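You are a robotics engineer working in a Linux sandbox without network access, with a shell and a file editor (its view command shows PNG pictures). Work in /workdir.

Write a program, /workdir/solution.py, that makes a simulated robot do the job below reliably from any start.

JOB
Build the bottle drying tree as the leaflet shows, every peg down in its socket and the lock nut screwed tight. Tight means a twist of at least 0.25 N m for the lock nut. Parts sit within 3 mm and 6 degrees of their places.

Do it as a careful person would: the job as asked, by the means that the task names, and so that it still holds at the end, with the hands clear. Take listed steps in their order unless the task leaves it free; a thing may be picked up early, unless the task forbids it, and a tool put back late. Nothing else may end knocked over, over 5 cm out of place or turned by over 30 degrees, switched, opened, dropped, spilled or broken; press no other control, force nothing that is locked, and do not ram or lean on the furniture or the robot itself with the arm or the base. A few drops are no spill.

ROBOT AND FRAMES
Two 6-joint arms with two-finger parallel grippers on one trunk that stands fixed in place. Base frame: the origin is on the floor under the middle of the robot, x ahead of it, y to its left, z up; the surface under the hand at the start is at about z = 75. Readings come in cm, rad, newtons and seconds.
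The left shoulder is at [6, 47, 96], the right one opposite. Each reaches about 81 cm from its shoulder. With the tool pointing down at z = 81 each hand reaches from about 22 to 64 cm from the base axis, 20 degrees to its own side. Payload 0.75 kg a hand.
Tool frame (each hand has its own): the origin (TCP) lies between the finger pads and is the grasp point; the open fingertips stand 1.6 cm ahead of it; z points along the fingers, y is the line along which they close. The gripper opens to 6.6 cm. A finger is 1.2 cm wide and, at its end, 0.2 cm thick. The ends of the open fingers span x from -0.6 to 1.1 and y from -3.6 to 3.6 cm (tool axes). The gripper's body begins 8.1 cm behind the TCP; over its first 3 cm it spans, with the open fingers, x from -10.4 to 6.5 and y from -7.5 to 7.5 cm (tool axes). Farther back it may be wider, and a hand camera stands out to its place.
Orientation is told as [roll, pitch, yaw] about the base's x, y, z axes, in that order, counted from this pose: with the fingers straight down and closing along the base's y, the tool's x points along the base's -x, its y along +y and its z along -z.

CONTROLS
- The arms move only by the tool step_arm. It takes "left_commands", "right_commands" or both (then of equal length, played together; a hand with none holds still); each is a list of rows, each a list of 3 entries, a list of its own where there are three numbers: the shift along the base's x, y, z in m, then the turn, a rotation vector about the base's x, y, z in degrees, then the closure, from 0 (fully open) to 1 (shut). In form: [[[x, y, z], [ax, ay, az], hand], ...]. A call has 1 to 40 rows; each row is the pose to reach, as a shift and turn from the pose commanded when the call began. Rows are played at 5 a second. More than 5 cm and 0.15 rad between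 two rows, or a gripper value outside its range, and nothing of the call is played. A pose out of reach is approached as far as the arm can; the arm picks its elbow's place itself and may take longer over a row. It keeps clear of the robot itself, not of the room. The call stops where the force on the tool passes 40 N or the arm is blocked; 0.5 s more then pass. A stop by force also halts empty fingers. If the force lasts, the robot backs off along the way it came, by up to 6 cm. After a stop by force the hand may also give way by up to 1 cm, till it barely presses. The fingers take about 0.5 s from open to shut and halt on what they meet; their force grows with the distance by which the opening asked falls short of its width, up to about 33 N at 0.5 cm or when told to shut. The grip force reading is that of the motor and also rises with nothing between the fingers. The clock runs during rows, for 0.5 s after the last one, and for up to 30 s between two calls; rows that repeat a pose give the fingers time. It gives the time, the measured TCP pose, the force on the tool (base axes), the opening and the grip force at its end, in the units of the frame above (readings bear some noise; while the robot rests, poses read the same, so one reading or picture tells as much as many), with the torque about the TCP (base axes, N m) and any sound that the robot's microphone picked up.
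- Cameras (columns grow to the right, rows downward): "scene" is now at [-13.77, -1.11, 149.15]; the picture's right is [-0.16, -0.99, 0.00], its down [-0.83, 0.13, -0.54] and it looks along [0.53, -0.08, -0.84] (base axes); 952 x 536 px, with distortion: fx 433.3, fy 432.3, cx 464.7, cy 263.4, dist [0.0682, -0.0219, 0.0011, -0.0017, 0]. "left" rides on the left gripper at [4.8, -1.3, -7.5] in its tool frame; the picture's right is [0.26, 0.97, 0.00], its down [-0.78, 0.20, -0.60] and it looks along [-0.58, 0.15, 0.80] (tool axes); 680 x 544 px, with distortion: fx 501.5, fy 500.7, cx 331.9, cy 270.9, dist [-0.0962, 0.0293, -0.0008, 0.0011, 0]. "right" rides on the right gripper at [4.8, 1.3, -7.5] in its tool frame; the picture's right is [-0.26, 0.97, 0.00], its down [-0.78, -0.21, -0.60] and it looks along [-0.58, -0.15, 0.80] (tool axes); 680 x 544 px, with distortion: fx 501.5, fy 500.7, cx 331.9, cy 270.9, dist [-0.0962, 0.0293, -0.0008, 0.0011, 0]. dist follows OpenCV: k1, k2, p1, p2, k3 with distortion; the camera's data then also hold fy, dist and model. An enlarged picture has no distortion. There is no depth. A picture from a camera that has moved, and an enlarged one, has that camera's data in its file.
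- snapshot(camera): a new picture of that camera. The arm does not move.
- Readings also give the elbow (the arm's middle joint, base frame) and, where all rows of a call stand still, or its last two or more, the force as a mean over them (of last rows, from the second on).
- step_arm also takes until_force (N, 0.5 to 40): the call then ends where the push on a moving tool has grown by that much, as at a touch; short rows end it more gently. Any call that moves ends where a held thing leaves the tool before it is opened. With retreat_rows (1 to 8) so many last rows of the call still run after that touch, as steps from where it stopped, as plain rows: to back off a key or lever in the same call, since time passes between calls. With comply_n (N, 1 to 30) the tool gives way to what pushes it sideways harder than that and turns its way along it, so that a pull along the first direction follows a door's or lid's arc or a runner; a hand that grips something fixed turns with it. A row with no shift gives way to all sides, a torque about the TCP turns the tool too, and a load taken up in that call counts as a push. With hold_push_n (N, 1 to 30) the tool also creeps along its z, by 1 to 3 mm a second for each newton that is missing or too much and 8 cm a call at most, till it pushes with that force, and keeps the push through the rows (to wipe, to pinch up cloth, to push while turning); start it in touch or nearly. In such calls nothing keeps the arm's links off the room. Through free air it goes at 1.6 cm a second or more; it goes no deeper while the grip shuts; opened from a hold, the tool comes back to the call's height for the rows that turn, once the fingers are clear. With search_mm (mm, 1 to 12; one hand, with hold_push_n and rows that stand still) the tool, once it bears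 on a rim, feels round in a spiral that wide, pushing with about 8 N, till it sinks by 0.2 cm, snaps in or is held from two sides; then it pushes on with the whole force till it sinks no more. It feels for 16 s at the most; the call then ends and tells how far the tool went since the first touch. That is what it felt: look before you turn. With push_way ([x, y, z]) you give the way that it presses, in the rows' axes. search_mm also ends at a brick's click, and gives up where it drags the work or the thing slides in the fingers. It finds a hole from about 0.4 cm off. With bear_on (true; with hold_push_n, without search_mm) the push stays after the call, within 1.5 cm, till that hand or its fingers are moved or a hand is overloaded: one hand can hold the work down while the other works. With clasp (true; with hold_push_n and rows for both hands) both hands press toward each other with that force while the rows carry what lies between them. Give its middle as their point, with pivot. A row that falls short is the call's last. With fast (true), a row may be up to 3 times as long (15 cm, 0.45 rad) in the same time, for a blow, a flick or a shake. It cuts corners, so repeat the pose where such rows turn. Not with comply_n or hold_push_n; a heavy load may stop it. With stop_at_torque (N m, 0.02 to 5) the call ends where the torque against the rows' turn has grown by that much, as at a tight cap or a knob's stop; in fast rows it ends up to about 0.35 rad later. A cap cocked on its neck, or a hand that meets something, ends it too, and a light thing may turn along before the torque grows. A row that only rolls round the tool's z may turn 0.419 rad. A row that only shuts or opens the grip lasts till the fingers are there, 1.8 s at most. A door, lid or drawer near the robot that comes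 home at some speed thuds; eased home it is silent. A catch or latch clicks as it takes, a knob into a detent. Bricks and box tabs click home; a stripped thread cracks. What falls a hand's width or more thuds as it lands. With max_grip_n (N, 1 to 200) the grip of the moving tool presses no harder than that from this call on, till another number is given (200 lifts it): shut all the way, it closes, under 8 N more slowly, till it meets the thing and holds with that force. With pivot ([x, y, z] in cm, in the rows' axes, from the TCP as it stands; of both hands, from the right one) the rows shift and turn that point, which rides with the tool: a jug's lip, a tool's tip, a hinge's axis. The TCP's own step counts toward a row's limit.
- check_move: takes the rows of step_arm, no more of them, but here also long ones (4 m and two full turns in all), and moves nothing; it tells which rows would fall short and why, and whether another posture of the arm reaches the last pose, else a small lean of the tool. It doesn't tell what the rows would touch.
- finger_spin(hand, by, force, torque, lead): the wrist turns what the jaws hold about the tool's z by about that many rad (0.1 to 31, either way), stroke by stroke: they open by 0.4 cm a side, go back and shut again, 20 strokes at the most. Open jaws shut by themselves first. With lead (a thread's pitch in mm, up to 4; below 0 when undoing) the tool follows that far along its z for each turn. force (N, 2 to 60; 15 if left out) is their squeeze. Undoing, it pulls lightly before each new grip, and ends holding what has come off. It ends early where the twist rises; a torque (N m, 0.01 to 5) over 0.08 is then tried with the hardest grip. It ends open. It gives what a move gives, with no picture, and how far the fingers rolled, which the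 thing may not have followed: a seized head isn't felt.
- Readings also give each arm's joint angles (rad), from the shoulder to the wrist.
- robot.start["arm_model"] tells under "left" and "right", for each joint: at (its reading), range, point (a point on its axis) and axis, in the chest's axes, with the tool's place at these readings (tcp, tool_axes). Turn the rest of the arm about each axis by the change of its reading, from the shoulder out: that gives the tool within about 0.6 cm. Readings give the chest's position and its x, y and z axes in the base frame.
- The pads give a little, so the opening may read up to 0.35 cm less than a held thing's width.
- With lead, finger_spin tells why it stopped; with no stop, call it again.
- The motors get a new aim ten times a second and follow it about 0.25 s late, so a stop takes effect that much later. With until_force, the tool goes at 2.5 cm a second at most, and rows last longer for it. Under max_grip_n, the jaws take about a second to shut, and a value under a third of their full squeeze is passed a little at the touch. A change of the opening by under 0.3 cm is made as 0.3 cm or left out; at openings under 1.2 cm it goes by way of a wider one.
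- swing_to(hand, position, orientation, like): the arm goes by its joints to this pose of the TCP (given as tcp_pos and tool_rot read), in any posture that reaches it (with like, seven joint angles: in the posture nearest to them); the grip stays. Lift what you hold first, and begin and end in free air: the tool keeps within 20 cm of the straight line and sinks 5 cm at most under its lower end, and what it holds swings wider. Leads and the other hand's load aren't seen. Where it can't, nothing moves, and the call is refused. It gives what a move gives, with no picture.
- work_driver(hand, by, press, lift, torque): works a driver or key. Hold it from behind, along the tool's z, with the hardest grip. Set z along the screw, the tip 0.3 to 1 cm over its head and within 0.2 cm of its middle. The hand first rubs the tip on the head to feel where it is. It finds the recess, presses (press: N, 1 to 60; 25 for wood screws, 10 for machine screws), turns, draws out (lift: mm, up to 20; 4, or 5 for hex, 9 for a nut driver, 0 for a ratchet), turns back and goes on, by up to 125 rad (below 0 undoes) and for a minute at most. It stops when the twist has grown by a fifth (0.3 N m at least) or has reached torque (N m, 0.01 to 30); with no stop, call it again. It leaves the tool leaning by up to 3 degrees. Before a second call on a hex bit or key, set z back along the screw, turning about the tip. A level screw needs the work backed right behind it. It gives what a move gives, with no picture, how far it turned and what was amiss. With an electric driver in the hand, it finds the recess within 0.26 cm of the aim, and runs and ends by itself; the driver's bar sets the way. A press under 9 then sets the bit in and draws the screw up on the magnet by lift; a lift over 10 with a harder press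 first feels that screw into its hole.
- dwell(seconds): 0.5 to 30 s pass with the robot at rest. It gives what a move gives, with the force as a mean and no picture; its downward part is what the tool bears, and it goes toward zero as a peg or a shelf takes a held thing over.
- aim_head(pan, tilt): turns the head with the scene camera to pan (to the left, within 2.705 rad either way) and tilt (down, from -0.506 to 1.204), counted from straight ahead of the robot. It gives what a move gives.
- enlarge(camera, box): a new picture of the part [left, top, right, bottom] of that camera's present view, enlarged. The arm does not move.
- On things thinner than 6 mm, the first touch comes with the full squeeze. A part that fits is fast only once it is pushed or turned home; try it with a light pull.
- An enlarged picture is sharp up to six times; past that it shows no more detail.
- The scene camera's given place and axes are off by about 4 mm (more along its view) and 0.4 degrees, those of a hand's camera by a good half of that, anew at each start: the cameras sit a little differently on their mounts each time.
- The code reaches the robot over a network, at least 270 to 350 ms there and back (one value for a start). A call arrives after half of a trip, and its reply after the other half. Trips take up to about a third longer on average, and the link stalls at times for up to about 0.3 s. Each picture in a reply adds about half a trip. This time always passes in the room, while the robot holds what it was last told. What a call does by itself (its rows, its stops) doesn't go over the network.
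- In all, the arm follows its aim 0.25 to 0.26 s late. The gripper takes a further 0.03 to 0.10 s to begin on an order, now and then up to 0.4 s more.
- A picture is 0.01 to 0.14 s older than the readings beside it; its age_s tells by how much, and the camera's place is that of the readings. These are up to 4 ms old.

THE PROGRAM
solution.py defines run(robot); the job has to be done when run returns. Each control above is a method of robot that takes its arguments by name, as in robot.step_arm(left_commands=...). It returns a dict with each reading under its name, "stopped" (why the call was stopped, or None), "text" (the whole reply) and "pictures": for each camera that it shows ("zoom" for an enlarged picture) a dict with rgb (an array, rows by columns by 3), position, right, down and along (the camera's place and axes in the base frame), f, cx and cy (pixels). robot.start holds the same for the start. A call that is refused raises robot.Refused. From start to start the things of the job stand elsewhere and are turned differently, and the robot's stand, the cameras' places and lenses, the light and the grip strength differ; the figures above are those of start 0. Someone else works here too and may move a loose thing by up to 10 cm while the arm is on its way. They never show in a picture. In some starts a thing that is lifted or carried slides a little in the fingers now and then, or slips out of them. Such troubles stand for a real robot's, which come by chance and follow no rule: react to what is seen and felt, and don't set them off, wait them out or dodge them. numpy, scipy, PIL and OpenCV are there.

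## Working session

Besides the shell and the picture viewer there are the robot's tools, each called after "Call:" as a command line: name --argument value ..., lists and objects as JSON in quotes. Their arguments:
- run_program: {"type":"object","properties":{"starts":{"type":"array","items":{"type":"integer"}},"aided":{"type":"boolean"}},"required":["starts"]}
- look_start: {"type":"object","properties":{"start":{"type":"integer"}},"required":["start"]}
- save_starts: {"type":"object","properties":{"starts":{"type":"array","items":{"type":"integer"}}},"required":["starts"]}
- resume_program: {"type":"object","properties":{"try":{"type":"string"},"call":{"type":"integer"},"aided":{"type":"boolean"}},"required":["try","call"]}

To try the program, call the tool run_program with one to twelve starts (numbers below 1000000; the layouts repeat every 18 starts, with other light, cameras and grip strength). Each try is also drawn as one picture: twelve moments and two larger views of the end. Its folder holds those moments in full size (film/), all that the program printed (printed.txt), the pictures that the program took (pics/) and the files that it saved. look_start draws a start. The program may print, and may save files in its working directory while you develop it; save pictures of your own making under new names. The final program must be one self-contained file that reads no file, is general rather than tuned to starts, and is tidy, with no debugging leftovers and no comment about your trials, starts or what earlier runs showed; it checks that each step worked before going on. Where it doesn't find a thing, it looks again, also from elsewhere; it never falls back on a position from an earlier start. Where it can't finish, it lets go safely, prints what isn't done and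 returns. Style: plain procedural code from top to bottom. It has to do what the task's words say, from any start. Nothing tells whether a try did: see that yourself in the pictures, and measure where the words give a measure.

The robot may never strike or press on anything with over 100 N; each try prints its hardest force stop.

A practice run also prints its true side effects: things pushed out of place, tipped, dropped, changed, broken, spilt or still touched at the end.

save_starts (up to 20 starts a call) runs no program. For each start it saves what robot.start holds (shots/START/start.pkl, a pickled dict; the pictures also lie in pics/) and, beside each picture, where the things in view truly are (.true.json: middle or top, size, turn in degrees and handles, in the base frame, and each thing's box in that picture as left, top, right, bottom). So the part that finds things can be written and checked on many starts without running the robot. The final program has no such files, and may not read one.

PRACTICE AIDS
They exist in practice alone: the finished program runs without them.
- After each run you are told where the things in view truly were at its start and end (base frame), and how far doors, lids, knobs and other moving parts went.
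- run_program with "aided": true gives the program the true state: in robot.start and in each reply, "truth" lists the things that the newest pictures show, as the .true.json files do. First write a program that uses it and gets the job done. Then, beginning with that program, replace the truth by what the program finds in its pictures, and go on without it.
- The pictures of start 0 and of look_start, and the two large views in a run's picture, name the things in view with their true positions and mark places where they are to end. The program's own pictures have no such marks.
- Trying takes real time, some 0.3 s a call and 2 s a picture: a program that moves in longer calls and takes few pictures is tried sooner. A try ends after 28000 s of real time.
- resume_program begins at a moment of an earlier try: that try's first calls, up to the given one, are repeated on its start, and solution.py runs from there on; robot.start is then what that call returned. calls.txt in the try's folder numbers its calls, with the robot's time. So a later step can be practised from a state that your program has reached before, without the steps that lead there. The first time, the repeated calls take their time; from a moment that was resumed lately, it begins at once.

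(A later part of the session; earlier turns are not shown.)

View /workdir/w/sheet0.png

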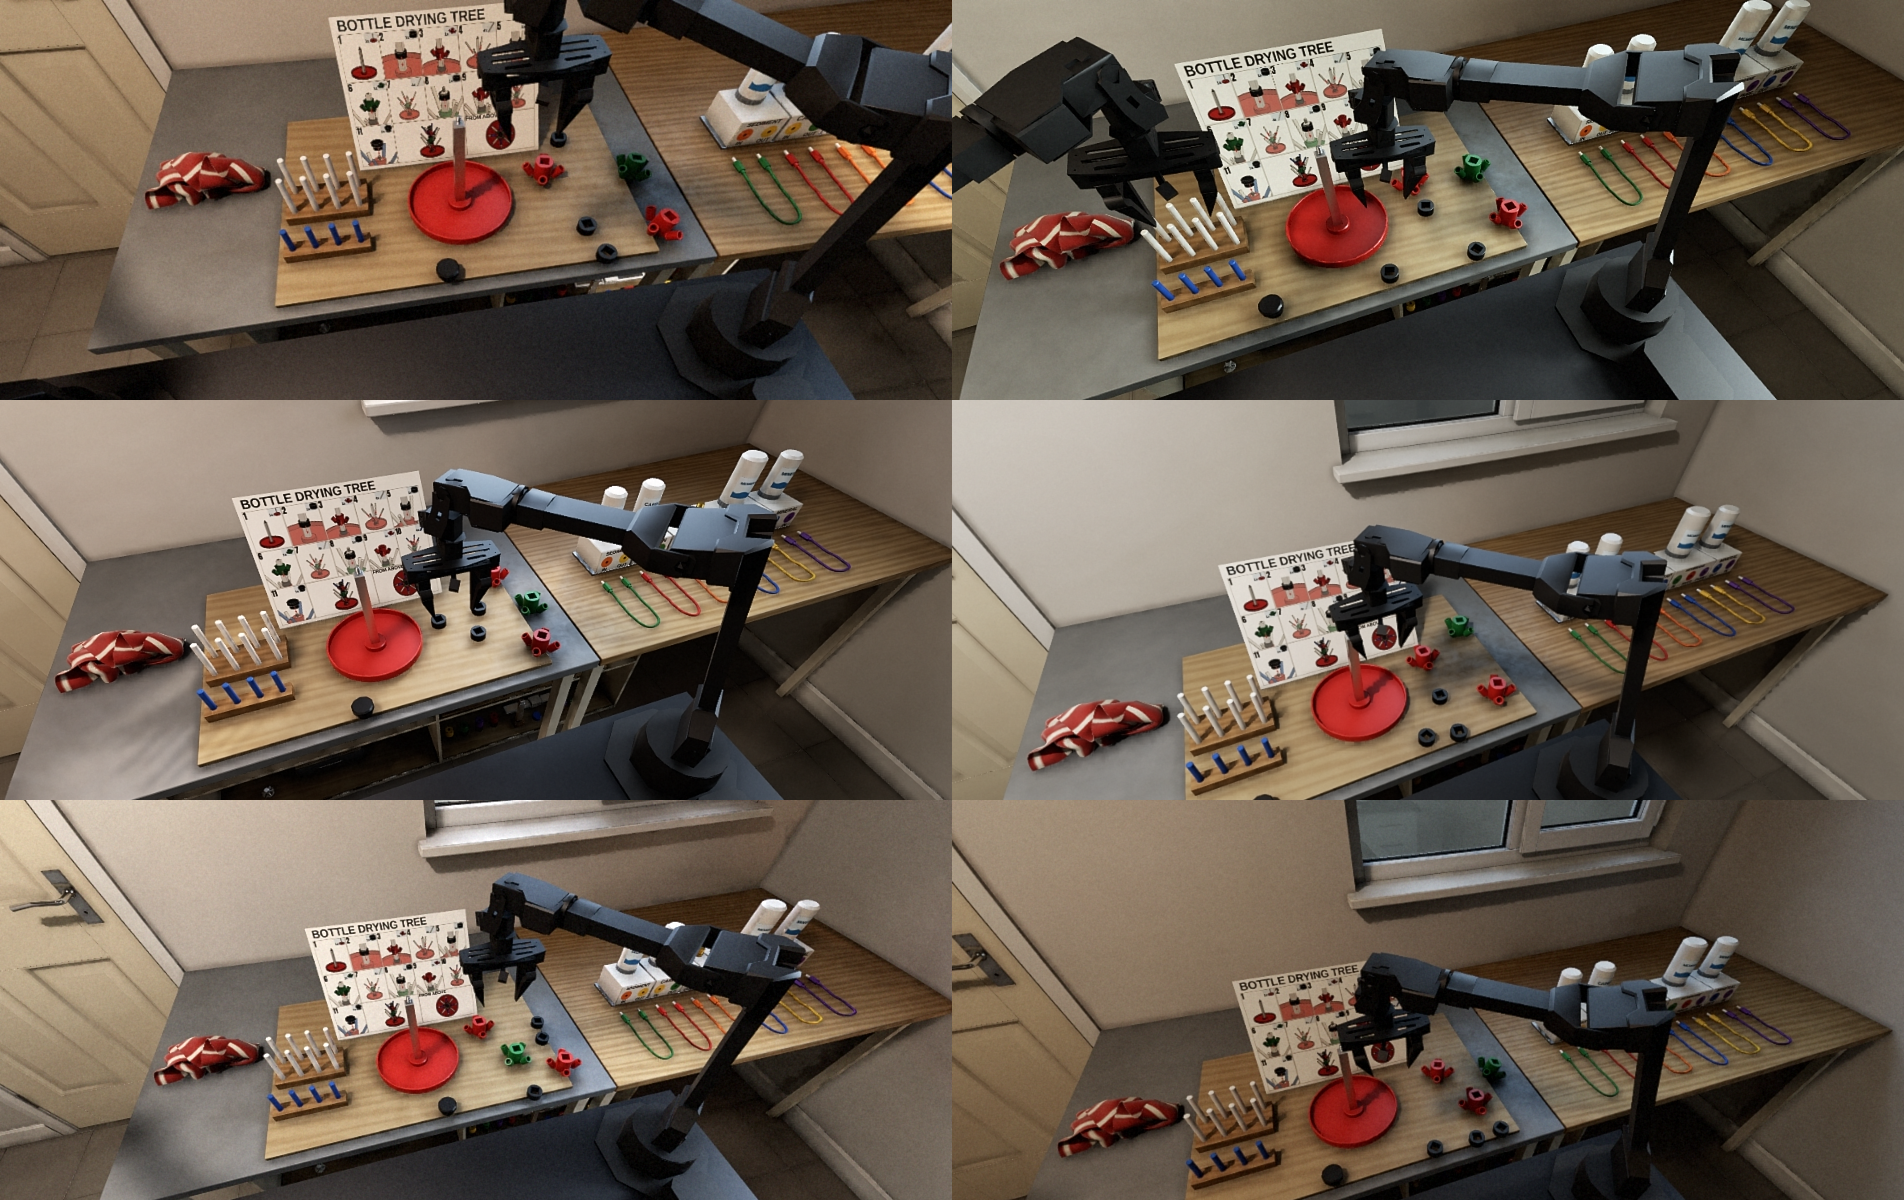

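View /workdir/w/sheet1.png

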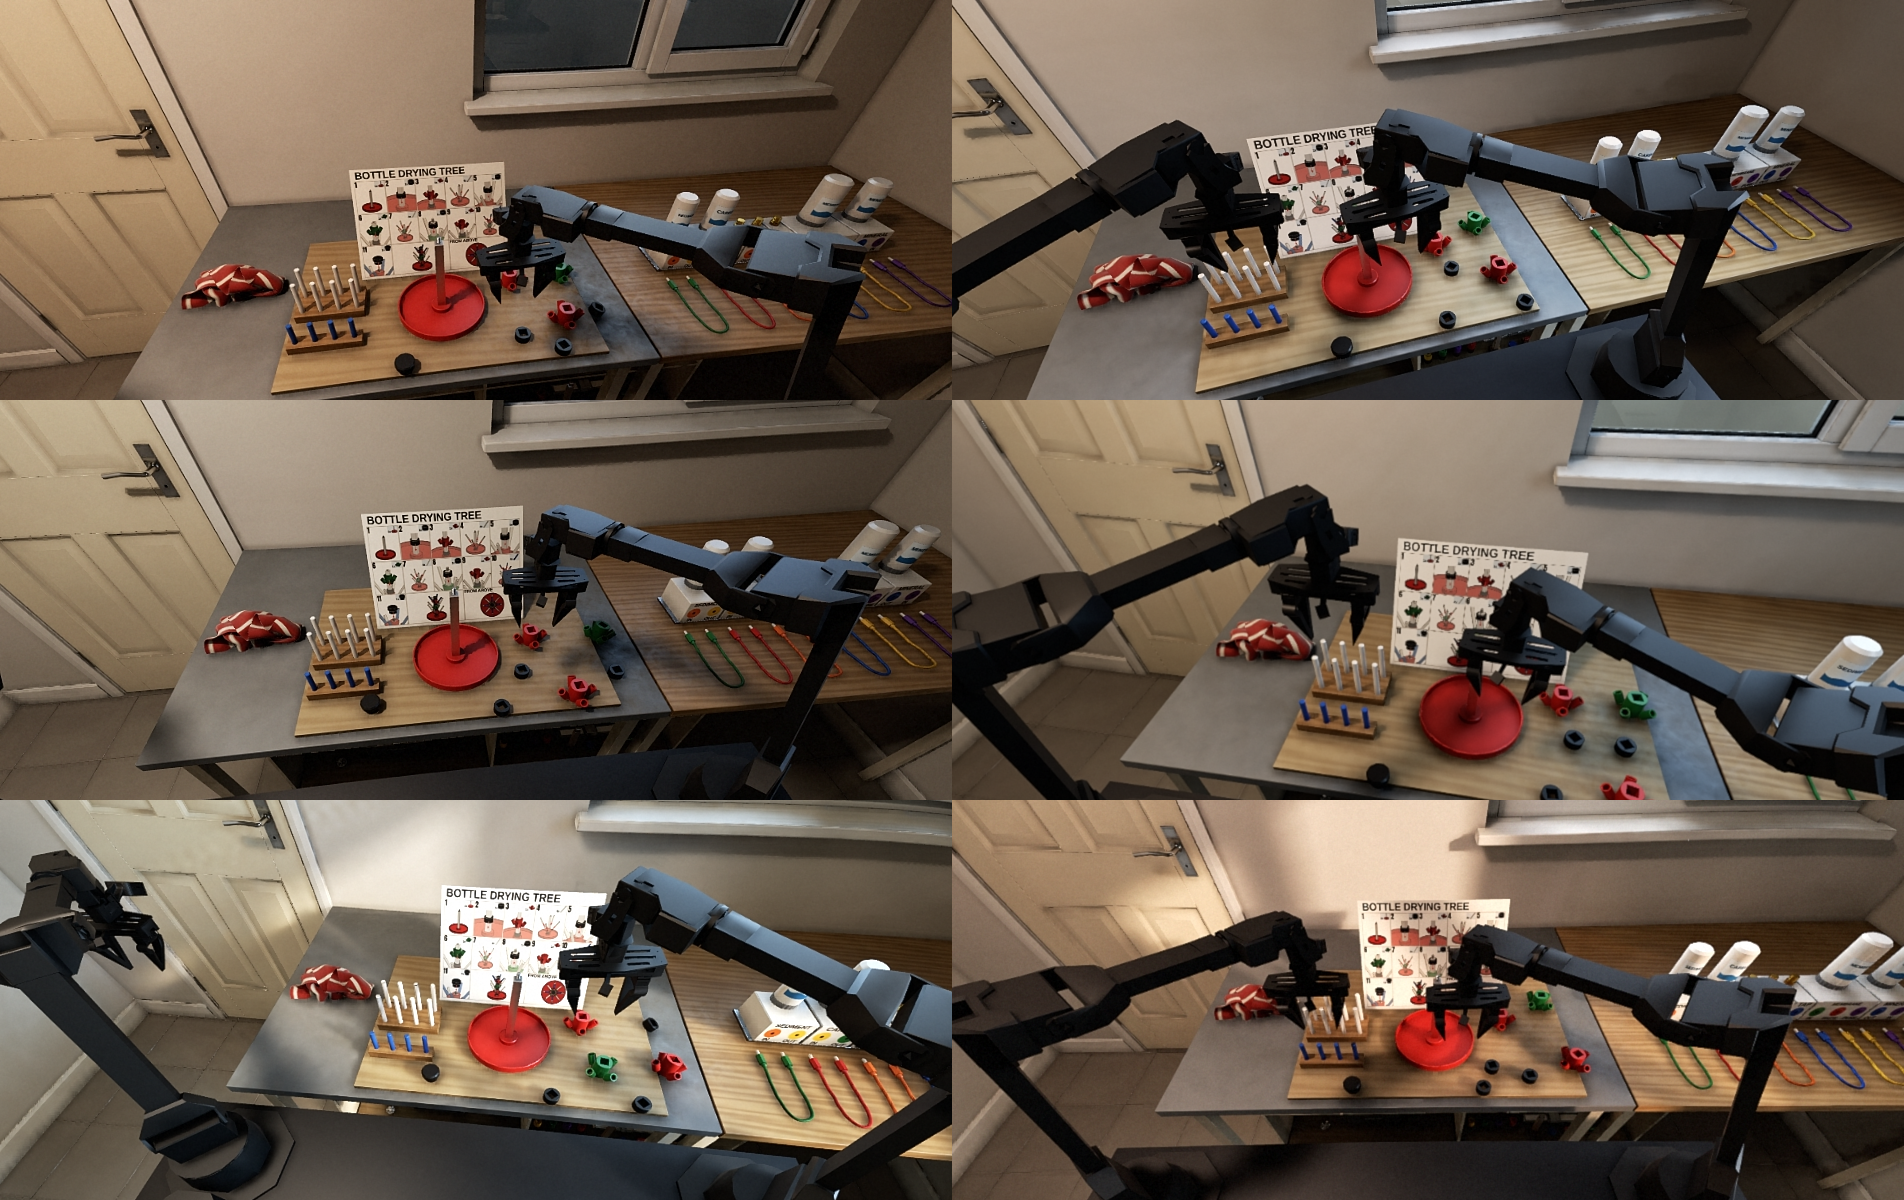

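View /workdir/w/sheet2.png

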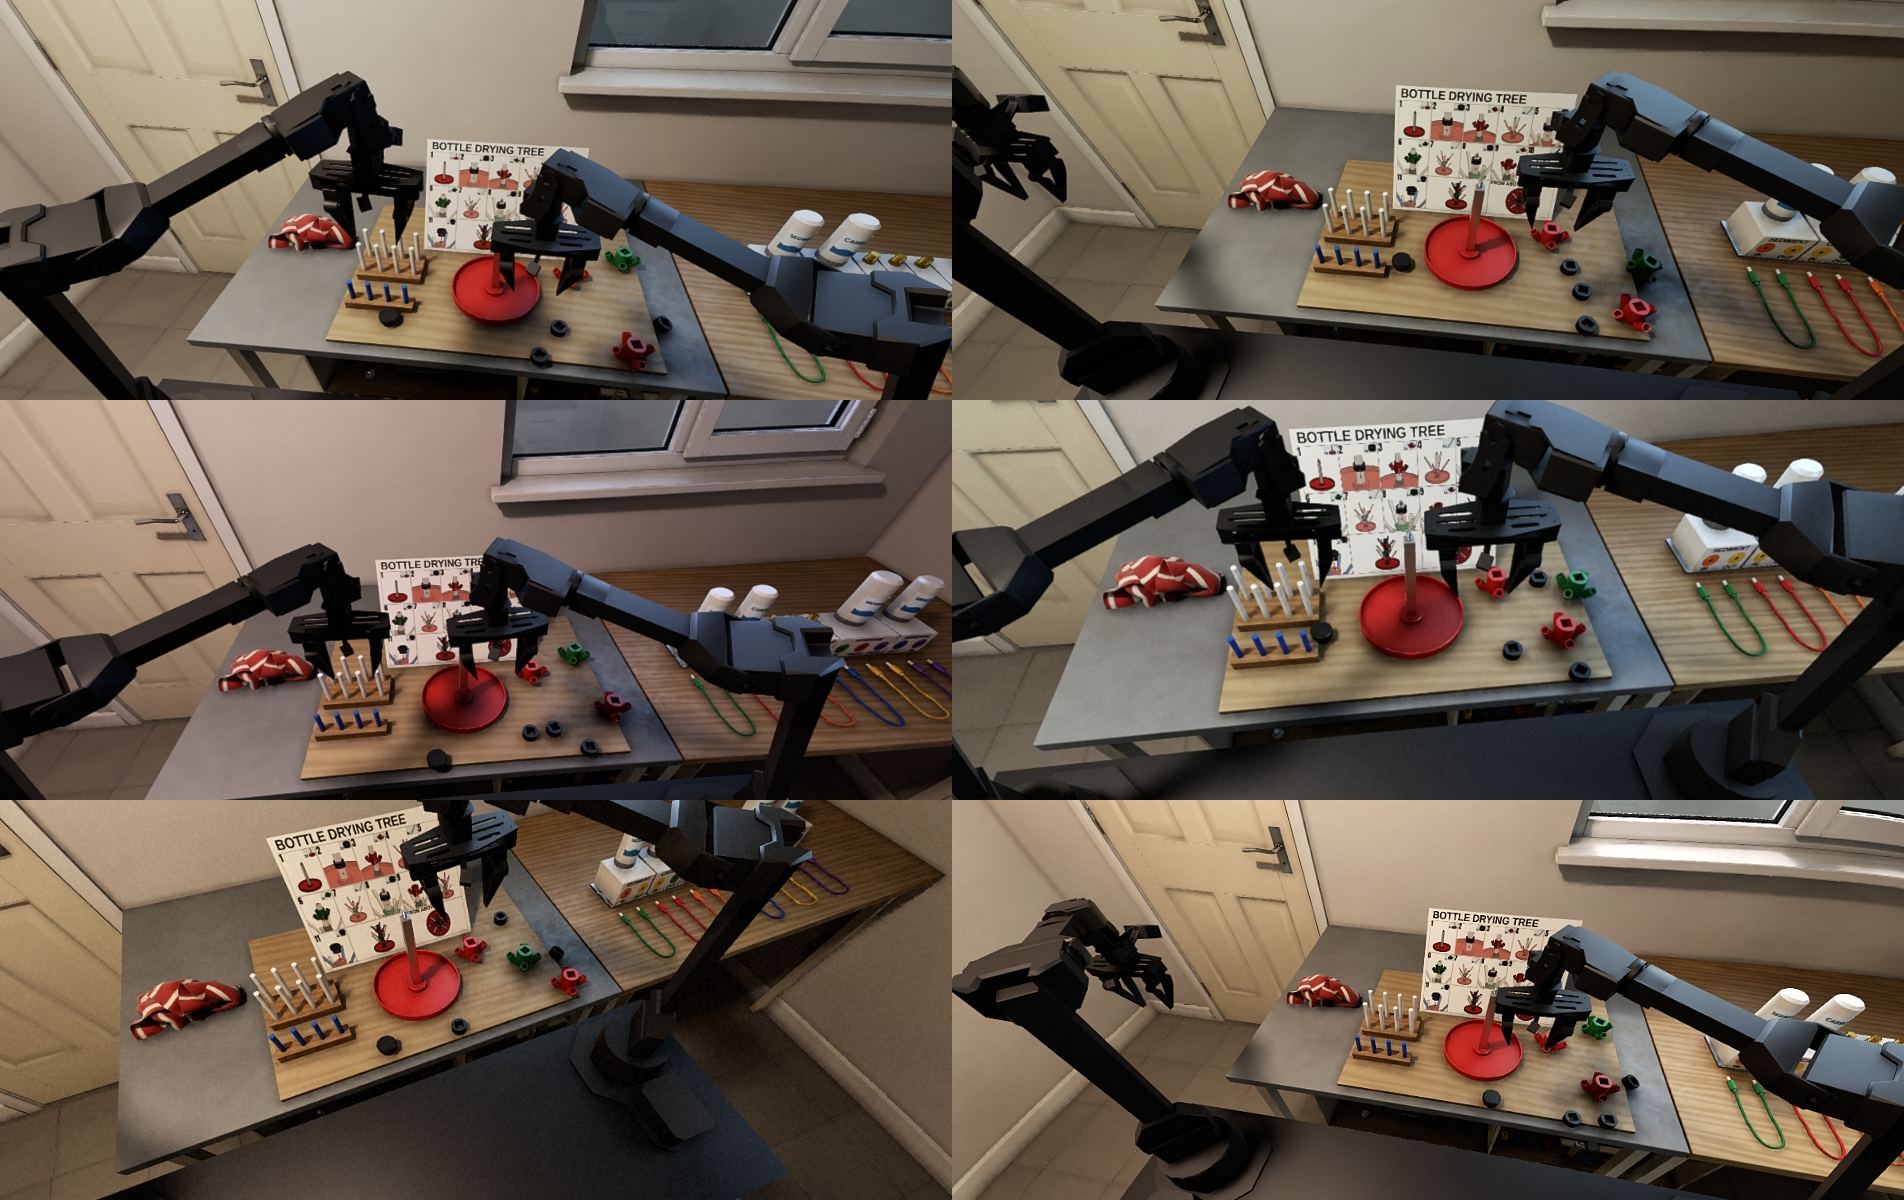

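```bash
cd /workdir && python3 -c "
import json,pickle
for s in range(18):
    t=json.load(open(f'shots/{s}/pics/000_scene.true.json'))
    d=pickle.load(open(f'shots/{s}/start.pkl','rb'))
    print(s,'L',d['left_tcp_pos'],'R',d['right_tcp_pos'],d['head pan, tilt'],d['chest position'], d['pictures']['scene']['position'], d['pictures']['scene']['f'], d['pictures']['right']['f'])
    names={}
    for th in t['things']:
        names.setdefault(th['name'],[]).append(th)
    for n,l in names.items():
        if 'peg' in n and 'hub' not in n: print('    ',n,len(l),l[0]['centre'],l[-1]['centre'],l[0]['yaw'])
        else: print('    ',n,[(x['centre'],x['size'][0],x['yaw'],x['tilt']) for x in l])
"; python3 -c "
import numpy,scipy,cv2,PIL;print(numpy.__version__,scipy.__version__,cv2.__version__,PIL.__version__)
try:
  import matplotlib;print(matplotlib.__version__)
except Exception as e: print(e)"
```

```text
0 L [34.75, 69.03, 99.1] R [30.61, -17.84, 110.22] [-0.159, 1.004] [0.01, -0.01, 96.02] [-13.77  -1.11 149.15] 433.3 501.5
     spacer ring [([36.2, -35.2, 77.2], 3.8, -86.0, 0), ([28.9, -36.9, 77.2], 3.8, -143.0, 0), ([62.6, -36.7, 77.2], 3.8, -103.0, 0)]
     peg hub [([52.6, -30.1, 78.5], 9.6, -17.0, 0), ([50.6, -50.6, 77.7], 7.4, -110.0, 12), ([34.1, -50.8, 77.7], 9.6, 116.0, 13)]
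     long peg 8 [49.0, 24.2, 81.9] [54.5, 11.0, 81.9] -90.0
     short peg 2 [39.5, 24.2, 80.2] [39.5, 19.8, 80.2] -90.0
1 L [32.03, 15.11, 106.42] R [32.78, -13.32, 99.85] [-0.356, 0.976] [0.01, -0.0, 96.01] [-13.96  -2.51 149.34] 412.9 501.5
     spacer ring [([31.1, -12.2, 77.2], 3.8, -19.0, 0), ([45.5, -25.6, 77.2], 3.8, -110.0, 0), ([30.2, -31.5, 77.2], 3.8, 123.0, 0)]
     peg hub [([54.0, -24.8, 78.5], 9.6, -90.0, 0), ([52.8, -40.6, 78.5], 7.4, -134.0, 0), ([36.7, -42.2, 78.5], 9.6, 93.0, 0)]
     long peg 8 [49.0, 29.2, 81.9] [54.5, 16.0, 81.9] -90.0
     short peg 2 [39.5, 29.2, 80.2] [39.5, 24.8, 80.2] -90.0
2 L [32.54, 71.92, 105.42] R [37.52, -18.47, 102.24] [-0.347, 0.874] [0.01, -0.01, 95.99] [-13.39  -2.66 150.1 ] 409.8 501.5
     spacer ring [([52.2, -29.7, 77.2], 3.8, 97.0, 0), ([59.5, -21.8, 77.2], 3.8, 98.0, 0), ([60.6, -33.1, 77.2], 3.8, -1.0, 0)]
     peg hub [([71.0, -41.2, 78.5], 9.6, -6.0, 0), ([58.0, -46.8, 77.3], 7.4, -5.0, 0), ([43.5, -42.2, 78.5], 9.6, 48.0, 0)]
     long peg 8 [59.0, 29.2, 81.9] [64.5, 16.0, 81.9] -90.0
     short peg 2 [49.5, 29.2, 80.2] [49.5, 24.8, 80.2] -90.0
3 L [35.56, 67.98, 99.09] R [37.29, -18.88, 102.77] [-0.407, 0.794] [-0.02, 0.0, 96.02] [-13.19  -3.23 150.74] 393.0 501.5
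     spacer ring [([41.0, -33.5, 77.2], 3.8, 178.0, 0), ([29.9, -32.8, 77.2], 3.8, -101.0, 0), ([31.5, -25.7, 77.2], 3.8, 111.0, 0)]
     peg hub [([54.0, -34.8, 78.5], 9.6, -90.0, 0), ([61.6, -49.4, 78.5], 7.4, 75.0, 0), ([36.9, -46.7, 78.5], 9.6, -112.0, 0)]
     long peg 8 [49.0, 19.2, 81.9] [54.5, 6.0, 81.9] -90.0
     short peg 2 [39.5, 19.2, 80.2] [39.5, 14.8, 80.2] -90.0
4 L [34.36, 69.97, 106.37] R [35.46, -22.22, 105.82] [-0.264, 0.902] [0.01, -0.0, 96.0] [-13.33  -1.99 149.87] 341.2 501.5
     spacer ring [([52.1, -42.7, 77.2], 3.8, -14.0, 0), ([28.6, -32.1, 77.2], 3.8, 63.0, 0), ([45.6, -41.5, 77.2], 3.8, 40.0, 0)]
     peg hub [([54.0, -24.8, 78.5], 9.6, -90.0, 0), ([41.2, -31.5, 78.5], 7.4, 174.0, 0), ([35.0, -43.0, 78.5], 9.6, -16.0, 0)]
     long peg 8 [49.0, 29.2, 81.9] [54.5, 16.0, 81.9] -90.0
     short peg 2 [39.5, 29.2, 80.2] [39.5, 24.8, 80.2] -90.0
5 L [32.14, 72.28, 104.5] R [32.95, -12.86, 104.77] [-0.321, 0.777] [-0.01, 0.01, 96.0] [-12.86  -2.61 150.89] 359.1 501.5
     spacer ring [([29.6, -38.3, 77.2], 3.8, 30.0, 0), ([29.0, -31.5, 77.2], 3.8, -106.0, 0), ([29.6, -21.0, 77.2], 3.8, 46.0, 0)]
     peg hub [([52.5, -30.4, 78.5], 9.6, -24.0, 0), ([49.2, -45.8, 77.8], 7.4, 170.0, 19), ([39.0, -35.8, 78.5], 9.6, -90.0, 0)]
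     long peg 8 [49.0, 29.2, 81.9] [54.5, 16.0, 81.9] -90.0
     short peg 2 [39.5, 29.2, 80.2] [39.5, 24.8, 80.2] -90.0
6 L [33.57, 70.66, 102.51] R [37.47, -18.47, 99.84] [-0.138, 0.716] [-0.01, 0.01, 96.0] [-12.25  -1.18 151.4 ] 385.3 501.5
     spacer ring [([51.2, -45.3, 76.6], 3.8, 65.0, 19), ([45.0, -23.8, 77.2], 3.8, -90.0, 0), ([40.3, -32.3, 77.2], 3.8, 110.0, 0)]
     peg hub [([64.0, -24.8, 78.5], 9.6, -90.0, 0), ([64.9, -39.1, 78.5], 7.4, -36.0, 0), ([49.0, -35.8, 78.5], 9.6, -90.0, 0)]
     long peg 8 [59.0, 29.2, 81.9] [64.5, 16.0, 81.9] -90.0
     short peg 2 [49.5, 29.2, 80.2] [49.5, 24.8, 80.2] -90.0
7 L [32.7, 13.69, 106.12] R [27.19, -10.1, 107.34] [-0.264, 0.848] [-0.01, 0.04, 96.0] [-13.06  -2.07 150.31] 372.5 501.5
     spacer ring [([45.1, -26.6, 77.2], 3.8, -50.0, 0), ([30.6, -40.1, 77.2], 3.8, -51.0, 0), ([30.6, -20.8, 77.2], 3.8, -166.0, 0)]
     peg hub [([54.0, -24.8, 78.5], 9.6, -90.0, 0), ([58.8, -37.9, 78.5], 7.4, 40.0, 0), ([40.9, -37.6, 78.5], 9.6, -95.0, 0)]
     long peg 8 [49.0, 29.2, 81.9] [54.5, 16.0, 81.9] -90.0
     short peg 2 [39.5, 29.2, 80.2] [39.5, 24.8, 80.2] -90.0
8 L [32.24, 72.13, 102.23] R [40.27, -20.69, 99.8] [-0.115, 0.857] [-0.01, 0.0, 96.0] [-12.89  -0.91 150.24] 369.8 501.5
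     spacer ring [([43.4, -45.8, 76.0], 3.8, 6.0, 0), ([45.2, -21.5, 77.2], 3.8, 100.0, 0), ([34.8, -14.5, 77.2], 3.8, 23.0, 0)]
     peg hub [([56.4, -26.1, 78.5], 9.6, -174.0, 0), ([56.6, -45.7, 77.7], 7.4, -52.0, 14), ([36.8, -33.0, 78.5], 9.6, 4.0, 0)]
     long peg 8 [54.0, 29.2, 81.9] [59.5, 16.0, 81.9] -90.0
     short peg 2 [44.5, 29.2, 80.2] [44.5, 24.8, 80.2] -90.0
9 L [35.09, 22.81, 108.06] R [34.99, -5.01, 99.6] [0.171, 0.777] [0.0, 0.0, 96.02] [-12.56   1.4  150.88] 422.9 501.5
     spacer ring [([44.3, -21.9, 77.2], 3.8, -54.0, 0), ([44.3, -31.9, 77.2], 3.8, 25.0, 0), ([30.6, -16.6, 77.2], 3.8, 95.0, 0)]
     peg hub [([54.0, -19.8, 78.5], 9.6, -90.0, 0), ([55.2, -35.1, 78.5], 7.4, 6.0, 0), ([32.1, -29.9, 78.5], 9.6, 165.0, 0)]
     long peg 8 [49.0, 34.2, 81.9] [54.5, 21.0, 81.9] -90.0
     short peg 2 [39.5, 34.2, 80.2] [39.5, 29.8, 80.2] -90.0
10 L [41.82, 76.51, 98.95] R [30.98, -17.13, 106.5] [0.105, 0.955] [-0.01, -0.0, 96.0] [-13.42   0.76 149.5 ] 343.5 501.5
     spacer ring [([56.5, -44.4, 76.7], 3.8, -160.0, 26), ([30.0, -16.2, 77.2], 3.8, 40.0, 0), ([30.0, -37.1, 77.2], 3.8, -54.0, 0)]
     peg hub [([54.0, -24.8, 78.5], 9.6, -90.0, 0), ([39.2, -28.7, 78.5], 7.4, -11.0, 0), ([42.0, -45.6, 77.7], 9.6, -172.0, 14)]
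     long peg 8 [49.0, 29.2, 81.9] [54.5, 16.0, 81.9] -90.0
     short peg 2 [39.5, 29.2, 80.2] [39.5, 24.8, 80.2] -90.0
11 L [36.96, 19.58, 99.87] R [34.13, -9.4, 99.7] [-0.007, 0.902] [0.01, -0.02, 96.0] [-1.3080e+01 -7.0000e-02  1.4989e+02] 342.7 501.5
     spacer ring [([38.8, -29.7, 77.2], 3.8, -82.0, 0), ([42.0, -20.3, 77.2], 3.8, -80.0, 0), ([35.3, -17.2, 77.2], 3.8, 28.0, 0)]
     peg hub [([59.0, -24.8, 78.5], 9.6, -90.0, 0), ([66.6, -38.1, 78.5], 7.4, 83.0, 0), ([43.4, -42.2, 78.5], 9.6, 28.0, 0)]
     long peg 8 [54.0, 29.2, 81.9] [59.5, 16.0, 81.9] -90.0
     short peg 2 [44.5, 29.2, 80.2] [44.5, 24.8, 80.2] -90.0
12 L [30.25, 18.39, 112.87] R [28.36, -6.09, 106.42] [0.103, 0.789] [0.0, 0.01, 96.0] [-12.55   0.85 150.79] 379.7 501.5
     spacer ring [([46.3, -40.2, 76.6], 3.8, -180.0, 19), ([41.7, -15.8, 77.2], 3.8, 43.0, 0), ([33.6, -11.0, 77.2], 3.8, 144.0, 0)]
     peg hub [([59.0, -19.8, 78.5], 9.6, -90.0, 0), ([66.5, -34.3, 78.5], 7.4, -56.0, 0), ([36.9, -31.2, 78.5], 9.6, -78.0, 0)]
     long peg 8 [54.0, 34.2, 81.9] [59.5, 21.0, 81.9] -90.0
     short peg 2 [44.5, 34.2, 80.2] [44.5, 29.8, 80.2] -90.0
13 L [32.13, 72.25, 102.25] R [31.63, -15.95, 105.97] [0.106, 0.916] [0.01, 0.01, 96.0] [-13.21   0.8  149.78] 383.9 501.5
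     spacer ring [([45.1, -28.8, 77.2], 3.8, 0.0, 0), ([29.8, -30.3, 77.2], 3.8, 45.0, 0), ([38.4, -30.7, 77.2], 3.8, -100.0, 0)]
     peg hub [([54.0, -24.8, 78.5], 9.6, -90.0, 0), ([47.1, -45.7, 77.7], 7.4, 148.0, 14), ([33.5, -40.2, 78.5], 9.6, 107.0, 0)]
     long peg 8 [49.0, 29.2, 81.9] [54.5, 16.0, 81.9] -90.0
     short peg 2 [39.5, 29.2, 80.2] [39.5, 24.8, 80.2] -90.0
14 L [32.22, 14.69, 105.39] R [27.67, -8.68, 107.82] [-0.094, 0.798] [0.0, 0.0, 96.0] [-12.58  -0.76 150.72] 354.1 501.5
     spacer ring [([35.3, -26.6, 77.2], 3.8, 16.0, 0), ([29.4, -33.3, 77.2], 3.8, -2.0, 0), ([34.6, -20.5, 77.2], 3.8, 81.0, 0)]
     peg hub [([54.0, -24.8, 78.5], 9.6, -90.0, 0), ([60.2, -38.9, 78.5], 7.4, -154.0, 0), ([40.1, -42.7, 78.5], 9.6, -8.0, 0)]
     long peg 8 [49.0, 29.2, 81.9] [54.5, 16.0, 81.9] -90.0
     short peg 2 [39.5, 29.2, 80.2] [39.5, 24.8, 80.2] -90.0
15 L [33.59, 11.31, 103.73] R [25.97, -12.84, 108.09] [-0.099, 0.986] [-0.01, -0.01, 96.0] [-13.62  -0.7  149.27] 438.0 501.5
     spacer ring [([54.9, -34.9, 77.2], 3.8, 92.0, 0), ([35.9, -24.8, 77.2], 3.8, 96.0, 0), ([29.4, -36.6, 77.2], 3.8, 140.0, 0)]
     peg hub [([54.0, -24.8, 78.5], 9.6, -90.0, 0), ([51.1, -42.0, 78.5], 7.4, 2.0, 0), ([39.0, -35.8, 78.5], 9.6, -90.0, 0)]
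     long peg 8 [49.0, 29.2, 81.9] [54.5, 16.0, 81.9] -90.0
     short peg 2 [39.5, 29.2, 80.2] [39.5, 24.8, 80.2] -90.0
16 L [36.65, 66.27, 98.64] R [28.67, -20.7, 112.37] [-0.4, 1.07] [0.02, 0.01, 96.0] [-14.64  -2.56 148.7 ] 354.6 501.5
     spacer ring [([30.9, -20.3, 77.2], 3.8, 170.0, 0), ([61.5, -45.9, 77.2], 3.8, 18.0, 0), ([43.4, -54.5, 76.7], 3.8, -9.0, 26)]
     peg hub [([52.6, -32.7, 78.5], 9.6, 87.0, 0), ([44.3, -44.6, 78.5], 7.4, 19.0, 0), ([32.4, -51.4, 78.5], 9.6, -106.0, 0)]
     long peg 8 [49.0, 19.2, 81.9] [54.5, 6.0, 81.9] -90.0
     short peg 2 [39.5, 19.2, 80.2] [39.5, 14.8, 80.2] -90.0
17 L [33.22, 70.87, 98.91] R [33.4, -11.69, 103.29] [0.187, 0.902] [0.0, -0.01, 96.0] [-13.21   1.41 149.89] 328.6 501.5
     spacer ring [([48.2, -44.6, 76.7], 3.8, 35.0, 25), ([34.7, -36.7, 77.2], 3.8, -176.0, 0), ([33.6, -28.4, 77.2], 3.8, 108.0, 0)]
     peg hub [([58.0, -24.3, 78.5], 9.6, -19.0, 0), ([66.2, -38.0, 78.5], 7.4, 152.0, 0), ([44.0, -35.8, 78.5], 9.6, -90.0, 0)]
     long peg 8 [54.0, 29.2, 81.9] [59.5, 16.0, 81.9] -90.0
     short peg 2 [44.5, 29.2, 80.2] [44.5, 24.8, 80.2] -90.0
2.3.5 1.16.1 4.12.0 12.3.0
No module named 'matplotlib'
```

```bash
cd /workdir && cat > solution.py <<'EOF'
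import numpy as np
def run(robot):
    r=robot.swing_to(hand="right",position=[30,-55,105],orientation=[0,0,0])
    print(r["text"])
    r=robot.snapshot(camera="scene")
    print(r["text"]); print(r.keys()); print(r.get("truth"))
    for box in ([320,0,550,180],[330,20,440,100],[430,10,540,90],[335,70,445,130],[435,60,545,130],[350,110,450,175],[440,100,540,170],[400,100,530,250],[265,140,395,270],[510,120,700,280],[420,245,480,295]):
        r=robot.enlarge(camera="scene",box=box)
    print(r["text"]); print({k:v for k,v in r["pictures"]["zoom"].items() if k!="rgb"}, r["pictures"]["zoom"]["rgb"].shape)
EOF
```

```text
(no output)
```

Call:
run_program --starts '[0]' --aided true

```text
start 0: the program ran to its end; ended at 8 s after 13 calls; force stops 0; side effects: none; picture: runs/003_start0/film.png
truly, at the start (base frame, cm): spacer ring middle [36.2, -35.2, 77.2], turned -86.0 degrees; peg hub middle [52.6, -30.1, 78.5], turned -17.0 degrees; long peg middle [49.0, 24.2, 81.9], turned -90.0 degrees; long peg middle [49.0, 19.8, 81.9], turned -90.0 degrees; long peg middle [49.0, 15.4, 81.9], turned -90.0 degrees; long peg middle [49.0, 11.0, 81.9], turned -90.0 degrees; spacer ring middle [28.9, -36.9, 77.2], turned -143.0 degrees; peg hub middle [50.6, -50.6, 77.7], turned -110.0 degrees; long peg middle [54.5, 24.2, 81.9], turned -90.0 degrees; long peg middle [54.5, 19.8, 81.9], turned -90.0 degrees; long peg middle [54.5, 15.4, 81.9], turned -90.0 degrees; long peg middle [54.5, 11.0, 81.9], turned -90.0 degrees; spacer ring middle [62.6, -36.7, 77.2], turned -103.0 degrees; peg hub middle [34.1, -50.8, 77.7], turned 116.0 degrees; short peg middle [39.5, 24.2, 80.2], turned -90.0 degrees; short peg middle [39.5, 19.8, 80.2], turned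 -90.0 degrees
truly, at the end (base frame, cm): spacer ring middle [36.2, -35.2, 77.2], turned -86.0 degrees; peg hub middle [52.6, -30.1, 78.5], turned -17.0 degrees; long peg middle [49.0, 24.2, 81.9], turned -90.0 degrees; long peg middle [49.0, 19.8, 81.9], turned -90.0 degrees; long peg middle [49.0, 15.4, 81.9], turned -90.0 degrees; long peg middle [49.0, 11.0, 81.9], turned -90.0 degrees; spacer ring middle [28.9, -36.9, 77.2], turned -143.0 degrees; peg hub middle [50.6, -50.6, 77.7], turned -110.0 degrees; long peg middle [54.5, 24.2, 81.9], turned -90.0 degrees; long peg middle [54.5, 19.8, 81.9], turned -90.0 degrees; long peg middle [54.5, 15.4, 81.9], turned -90.0 degrees; long peg middle [54.5, 11.0, 81.9], turned -90.0 degrees; spacer ring middle [62.6, -36.7, 77.2], turned -103.0 degrees; peg hub middle [34.1, -50.8, 77.7], turned 116.0 degrees; short peg middle [39.5, 24.2, 80.2], turned -90.0 degrees; short peg middle [39.5, 19.8, 80.2], turned -90.0 degrees
d pan, tilt: [-0.159, 1.004]
taken
dict_keys(['stopped', 'text', 'taken', 'truth', 'pictures'])
[{'name': 'spacer ring', 'centre': [36.2, -35.2, 77.2], 'size': [3.8, 3.8, 2.0], 'yaw': -86.0, 'tilt': 0, 'foot_top_z': [76.2, 78.2]}, {'name': 'peg hub', 'centre': [52.6, -30.1, 78.5], 'size': [9.6, 9.6, 4.6], 'yaw': -17.0, 'tilt': 0, 'foot_top_z': [76.2, 80.8]}, {'name': 'long peg', 'centre': [49.0, 24.2, 81.9], 'size': [1.2, 1.2, 11.5], 'yaw': -90.0, 'tilt': 0, 'foot_top_z': [76.2, 87.7]}, {'name': 'long peg', 'centre': [49.0, 19.8, 81.9], 'size': [1.2, 1.2, 11.5], 'yaw': -90.0, 'tilt': 0, 'foot_top_z': [76.2, 87.7]}, {'name': 'long peg', 'centre': [49.0, 15.4, 81.9], 'size': [1.2, 1.2, 11.5], 'yaw': -90.0, 'tilt': 0, 'foot_top_z': [76.2, 87.7]}, {'name': 'long peg', 'centre': [49.0, 11.0, 81.9], 'size':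 [1.2, 1.2, 11.5], 'yaw': -90.0, 'tilt': 0, 'foot_top_z': [76.2, 87.7]}, {'name': 'spacer ring', 'centre': [28.9, -36.9, 77.2], 'size': [3.8, 3.8, 2.0], 'yaw': -143.0, 'tilt': 0, 'foot_top_z': [76.2, 78.2]}, {'name': 'peg hub', 'centre': [50.6, -50.6, 77.7], 'size': [7.4, 7.4, 4.6], 'yaw': -110.0, 'tilt': 12, 'foot_top_z': [74.5, 81.0]}, {'name': 'long peg', 'centre': [54.5, 24.2, 81.9], 'size': [1.2, 1.2, 11.5], 'yaw': -90.0, 'tilt': 0, 'foot_top_z': [76.2, 87.7]}, {'name': 'long peg', 'centre': [54.5, 19.8, 81.9], 'size': [1.2, 1.2, 11.5], 'yaw': -90.0, 'tilt': 0, 'foot_top_z': [76.2, 87.7]}, {'name': 'long peg', 'centre': [54.5, 15.4, 81.9], 'size': [1.2, 1.2, 11.5], 'yaw': -90.0, 'tilt': 0, 'foot_top_z': [76.2, 87.7]}, {'name': 'long peg', 'centre': [54.5, 11.0, 81.9], 'size': [1.2, 1.2, 11.5], 'yaw': -90.0, 'tilt': 0, 'foot_top_z': [76.2, 87.7]}, {'name': 'spacer ring', 'centre': [62.6, -36.7, 77.2], 'size': [3.8, 3.8, 2.0], 'yaw': -103.0, 'tilt': 0, 'foot_top_z': [76.2, 78.2]}, {'name': 'peg hub', 'centre': [34.1, -50.8, 77.7], 'size': [9.6, 9.6, 4.6], 'yaw': 116.0, 'tilt': 13, 'foot_top_z': [74.0, 81.4]}, {'name': 'short peg', 'centre': [39.5, 24.2, 80.2], 'size': [1.2, 1.2, 8.0], 'yaw': -90.0, 'tilt': 0, 'foot_top_z': [76.2, 84.2]}, {'name': 'short peg', 'centre': [39.5, 19.8, 80.2], 'size': [1.2, 1.2, 8.0], 'yaw': -90.0, 'tilt': 0, 'foot_top_z': [76.2, 84.2]}]
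10.70 times; it has an f, cx and cy of its own
{'position': array([-13.77,  -1.11, 149.15]), 'right': array([-0.1574, -0.9875,  0.    ]), 'down': array([-0.8326,  0.1327, -0.5377]), 'along': array([ 0.531 , -0.0846, -0.8432]), 'f': 4636.5, 'cx': 633.0, 'cy': 197.6, 'age_s': 0.048} (537, 952, 3)
```

```bash
cd /workdir && ls -R runs/003_start0 && cat runs/003_start0/calls.txt && head -c 1500 runs/003_start0/printed.txt
```

```text
runs/003_start0:
calls.txt
film
film.png
pics
printed.txt
solution.py

runs/003_start0/film:
00_0s.png
01_0s.png
02_3s.png
03_3s.png
04_3s.png
05_3s.png
06_8s.png
07_8s.png
08_8s.png
09_8s.png
10_8s.png
11_8s.png

runs/003_start0/pics:
000_left.json
000_left.png
000_right.json
000_right.png
000_scene.json
000_scene.png
002_scene.json
002_scene.png
003_zoom.json
003_zoom.png
004_zoom.json
004_zoom.png
005_zoom.json
005_zoom.png
006_zoom.json
006_zoom.png
007_zoom.json
007_zoom.png
008_zoom.json
008_zoom.png
009_zoom.json
009_zoom.png
010_zoom.json
010_zoom.png
011_zoom.json
011_zoom.png
012_zoom.json
012_zoom.png
013_zoom.json
013_zoom.png
1 2.2 s swing_to
2 2.5 s snapshot
3 3.0 s enlarge
4 3.5 s enlarge
5 4.0 s enlarge
6 4.5 s enlarge
7 5.0 s enlarge
8 5.4 s enlarge
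9 5.9 s enlarge
10 6.4 s enlarge
11 6.9 s enlarge
12 7.4 s enlarge
13 7.9 s enlarge
time_s: 2.2
left_tcp_pos: [34.74, 69.04, 99.1]
left_tool_rot: [-0.021, 0.03, 0.002]
left_force: [-1.9, 0.6, 0.2]
left_moment: [-0.13, 0.03, -0.04]
left_grip_width: 6.6
left_gripper_force: 0.0
left_joint angles: [-0.654, 0.058, 0.0, 1.733, -0.002, 1.388, -0.653]
left_elbow: [12.09, 51.71, 125.61]
right_tcp_pos: [30.23, -54.96, 104.41]
right_tool_rot: [0.009, 0.028, 0.0]
right_force: [12.0, -3.5, 5.7]
right_moment: [0.13, 0.32, -0.05]
right_grip_width: 6.6
right_gripper_force: 0.1
right_joint angles: [-0.316, -0.323, 0.0, 1.958, 0.0, 1.534, -0.318]
right_elbow: [2.29, -45.8, 126.31]
chest position: [0.01, -0.01, 96.02]
chest axes: [[1.0, 0.0, 0.0], [0.0, 1.0, 0.0], [0.0, 0.0, 1.0]]
head pan, tilt: [-0.159, 1.004]
taken
dict_keys(['stopped', 'text', 'taken', 'truth', 'pictures'])
[{'name': 'spacer ring', 'centre': [36.2, -35.2, 77.2], 'size': [3.8, 3.8, 2.0], 'yaw': -86.0, 'tilt': 0, 'foot_top_z': [76.2, 78.2]}, {'name': 'peg hub', 'centre': [52.6, -30.1, 78.5], 'size': [9.6, 9.6, 4.6], 'yaw': -17.0, 'tilt': 0, 'foot_top_z': [76.2, 80.8]}, {'name': 'long peg', 'centre': [49.0, 24.2, 81.9], 'size': [1.2, 1.2, 11.5], 'yaw': -90.0, 'tilt': 0, 'foot_top_z': [76.2, 87.7]}, {'name': 'long peg', 'centre': [49.0, 19.8, 81.9], 'size': [1.2, 1.2, 11.5], 'yaw': -90.0, 'tilt': 0, 'foot_top_z': [76.2, 87.7]}, {'name': 'long peg', 'centre': [49.0, 15.4, 81.9], 'size': [1.2, 1.2, 11.5], 'yaw': -90.0, 'tilt': 0, 'foot_top_z': [76.2, 87.7]}, {'name': 'long peg', 'centre': [49.0, 11.0, 81.9], 'si
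```

View /workdir/runs/003_start0/pics/003_zoom.png

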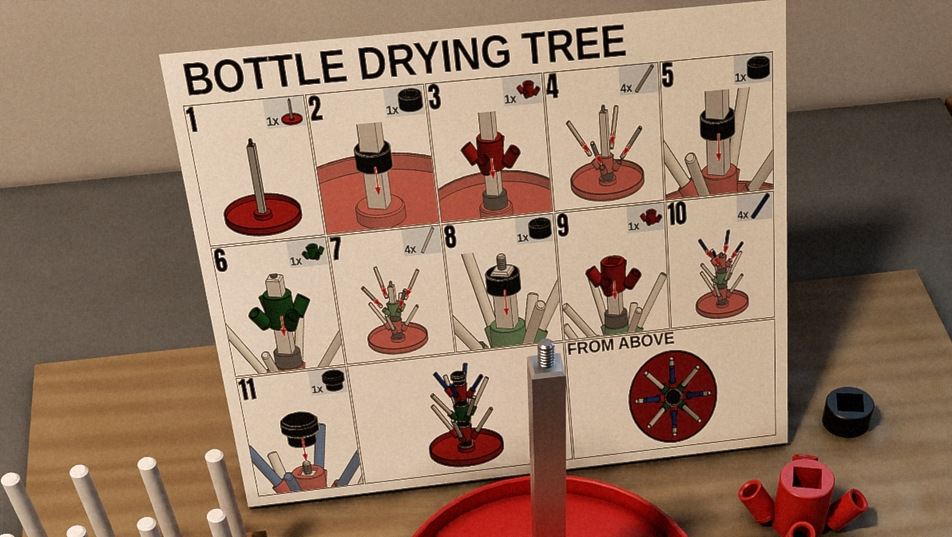

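```bash
cd /workdir && cat > w/mont.py <<'EOF'
import sys
from PIL import Image, ImageDraw
out=sys.argv[1]; cols=int(sys.argv[2]); sc=float(sys.argv[3]); fs=sys.argv[4:]
ims=[Image.open(f).convert('RGB') for f in fs]
ims=[i.resize((int(i.width*sc),int(i.height*sc)),Image.LANCZOS) for i in ims]
w=max(i.width for i in ims);h=max(i.height for i in ims)
rows=(len(ims)+cols-1)//cols
M=Image.new('RGB',(w*cols,h*rows))
for k,i in enumerate(ims):
    ImageDraw.Draw(i).text((3,3),fs[k].split('/')[-1],fill=(255,255,0))
    M.paste(i,((k%cols)*w,(k//cols)*h))
M.save(out)
EOF
python3 w/mont.py w/a.png 2 1 runs/003_start0/pics/00[4-9]_zoom.png; python3 w/mont.py w/b.png 2 1 runs/003_start0/pics/01[0-3]_zoom.png
```

```text
(no output)
```

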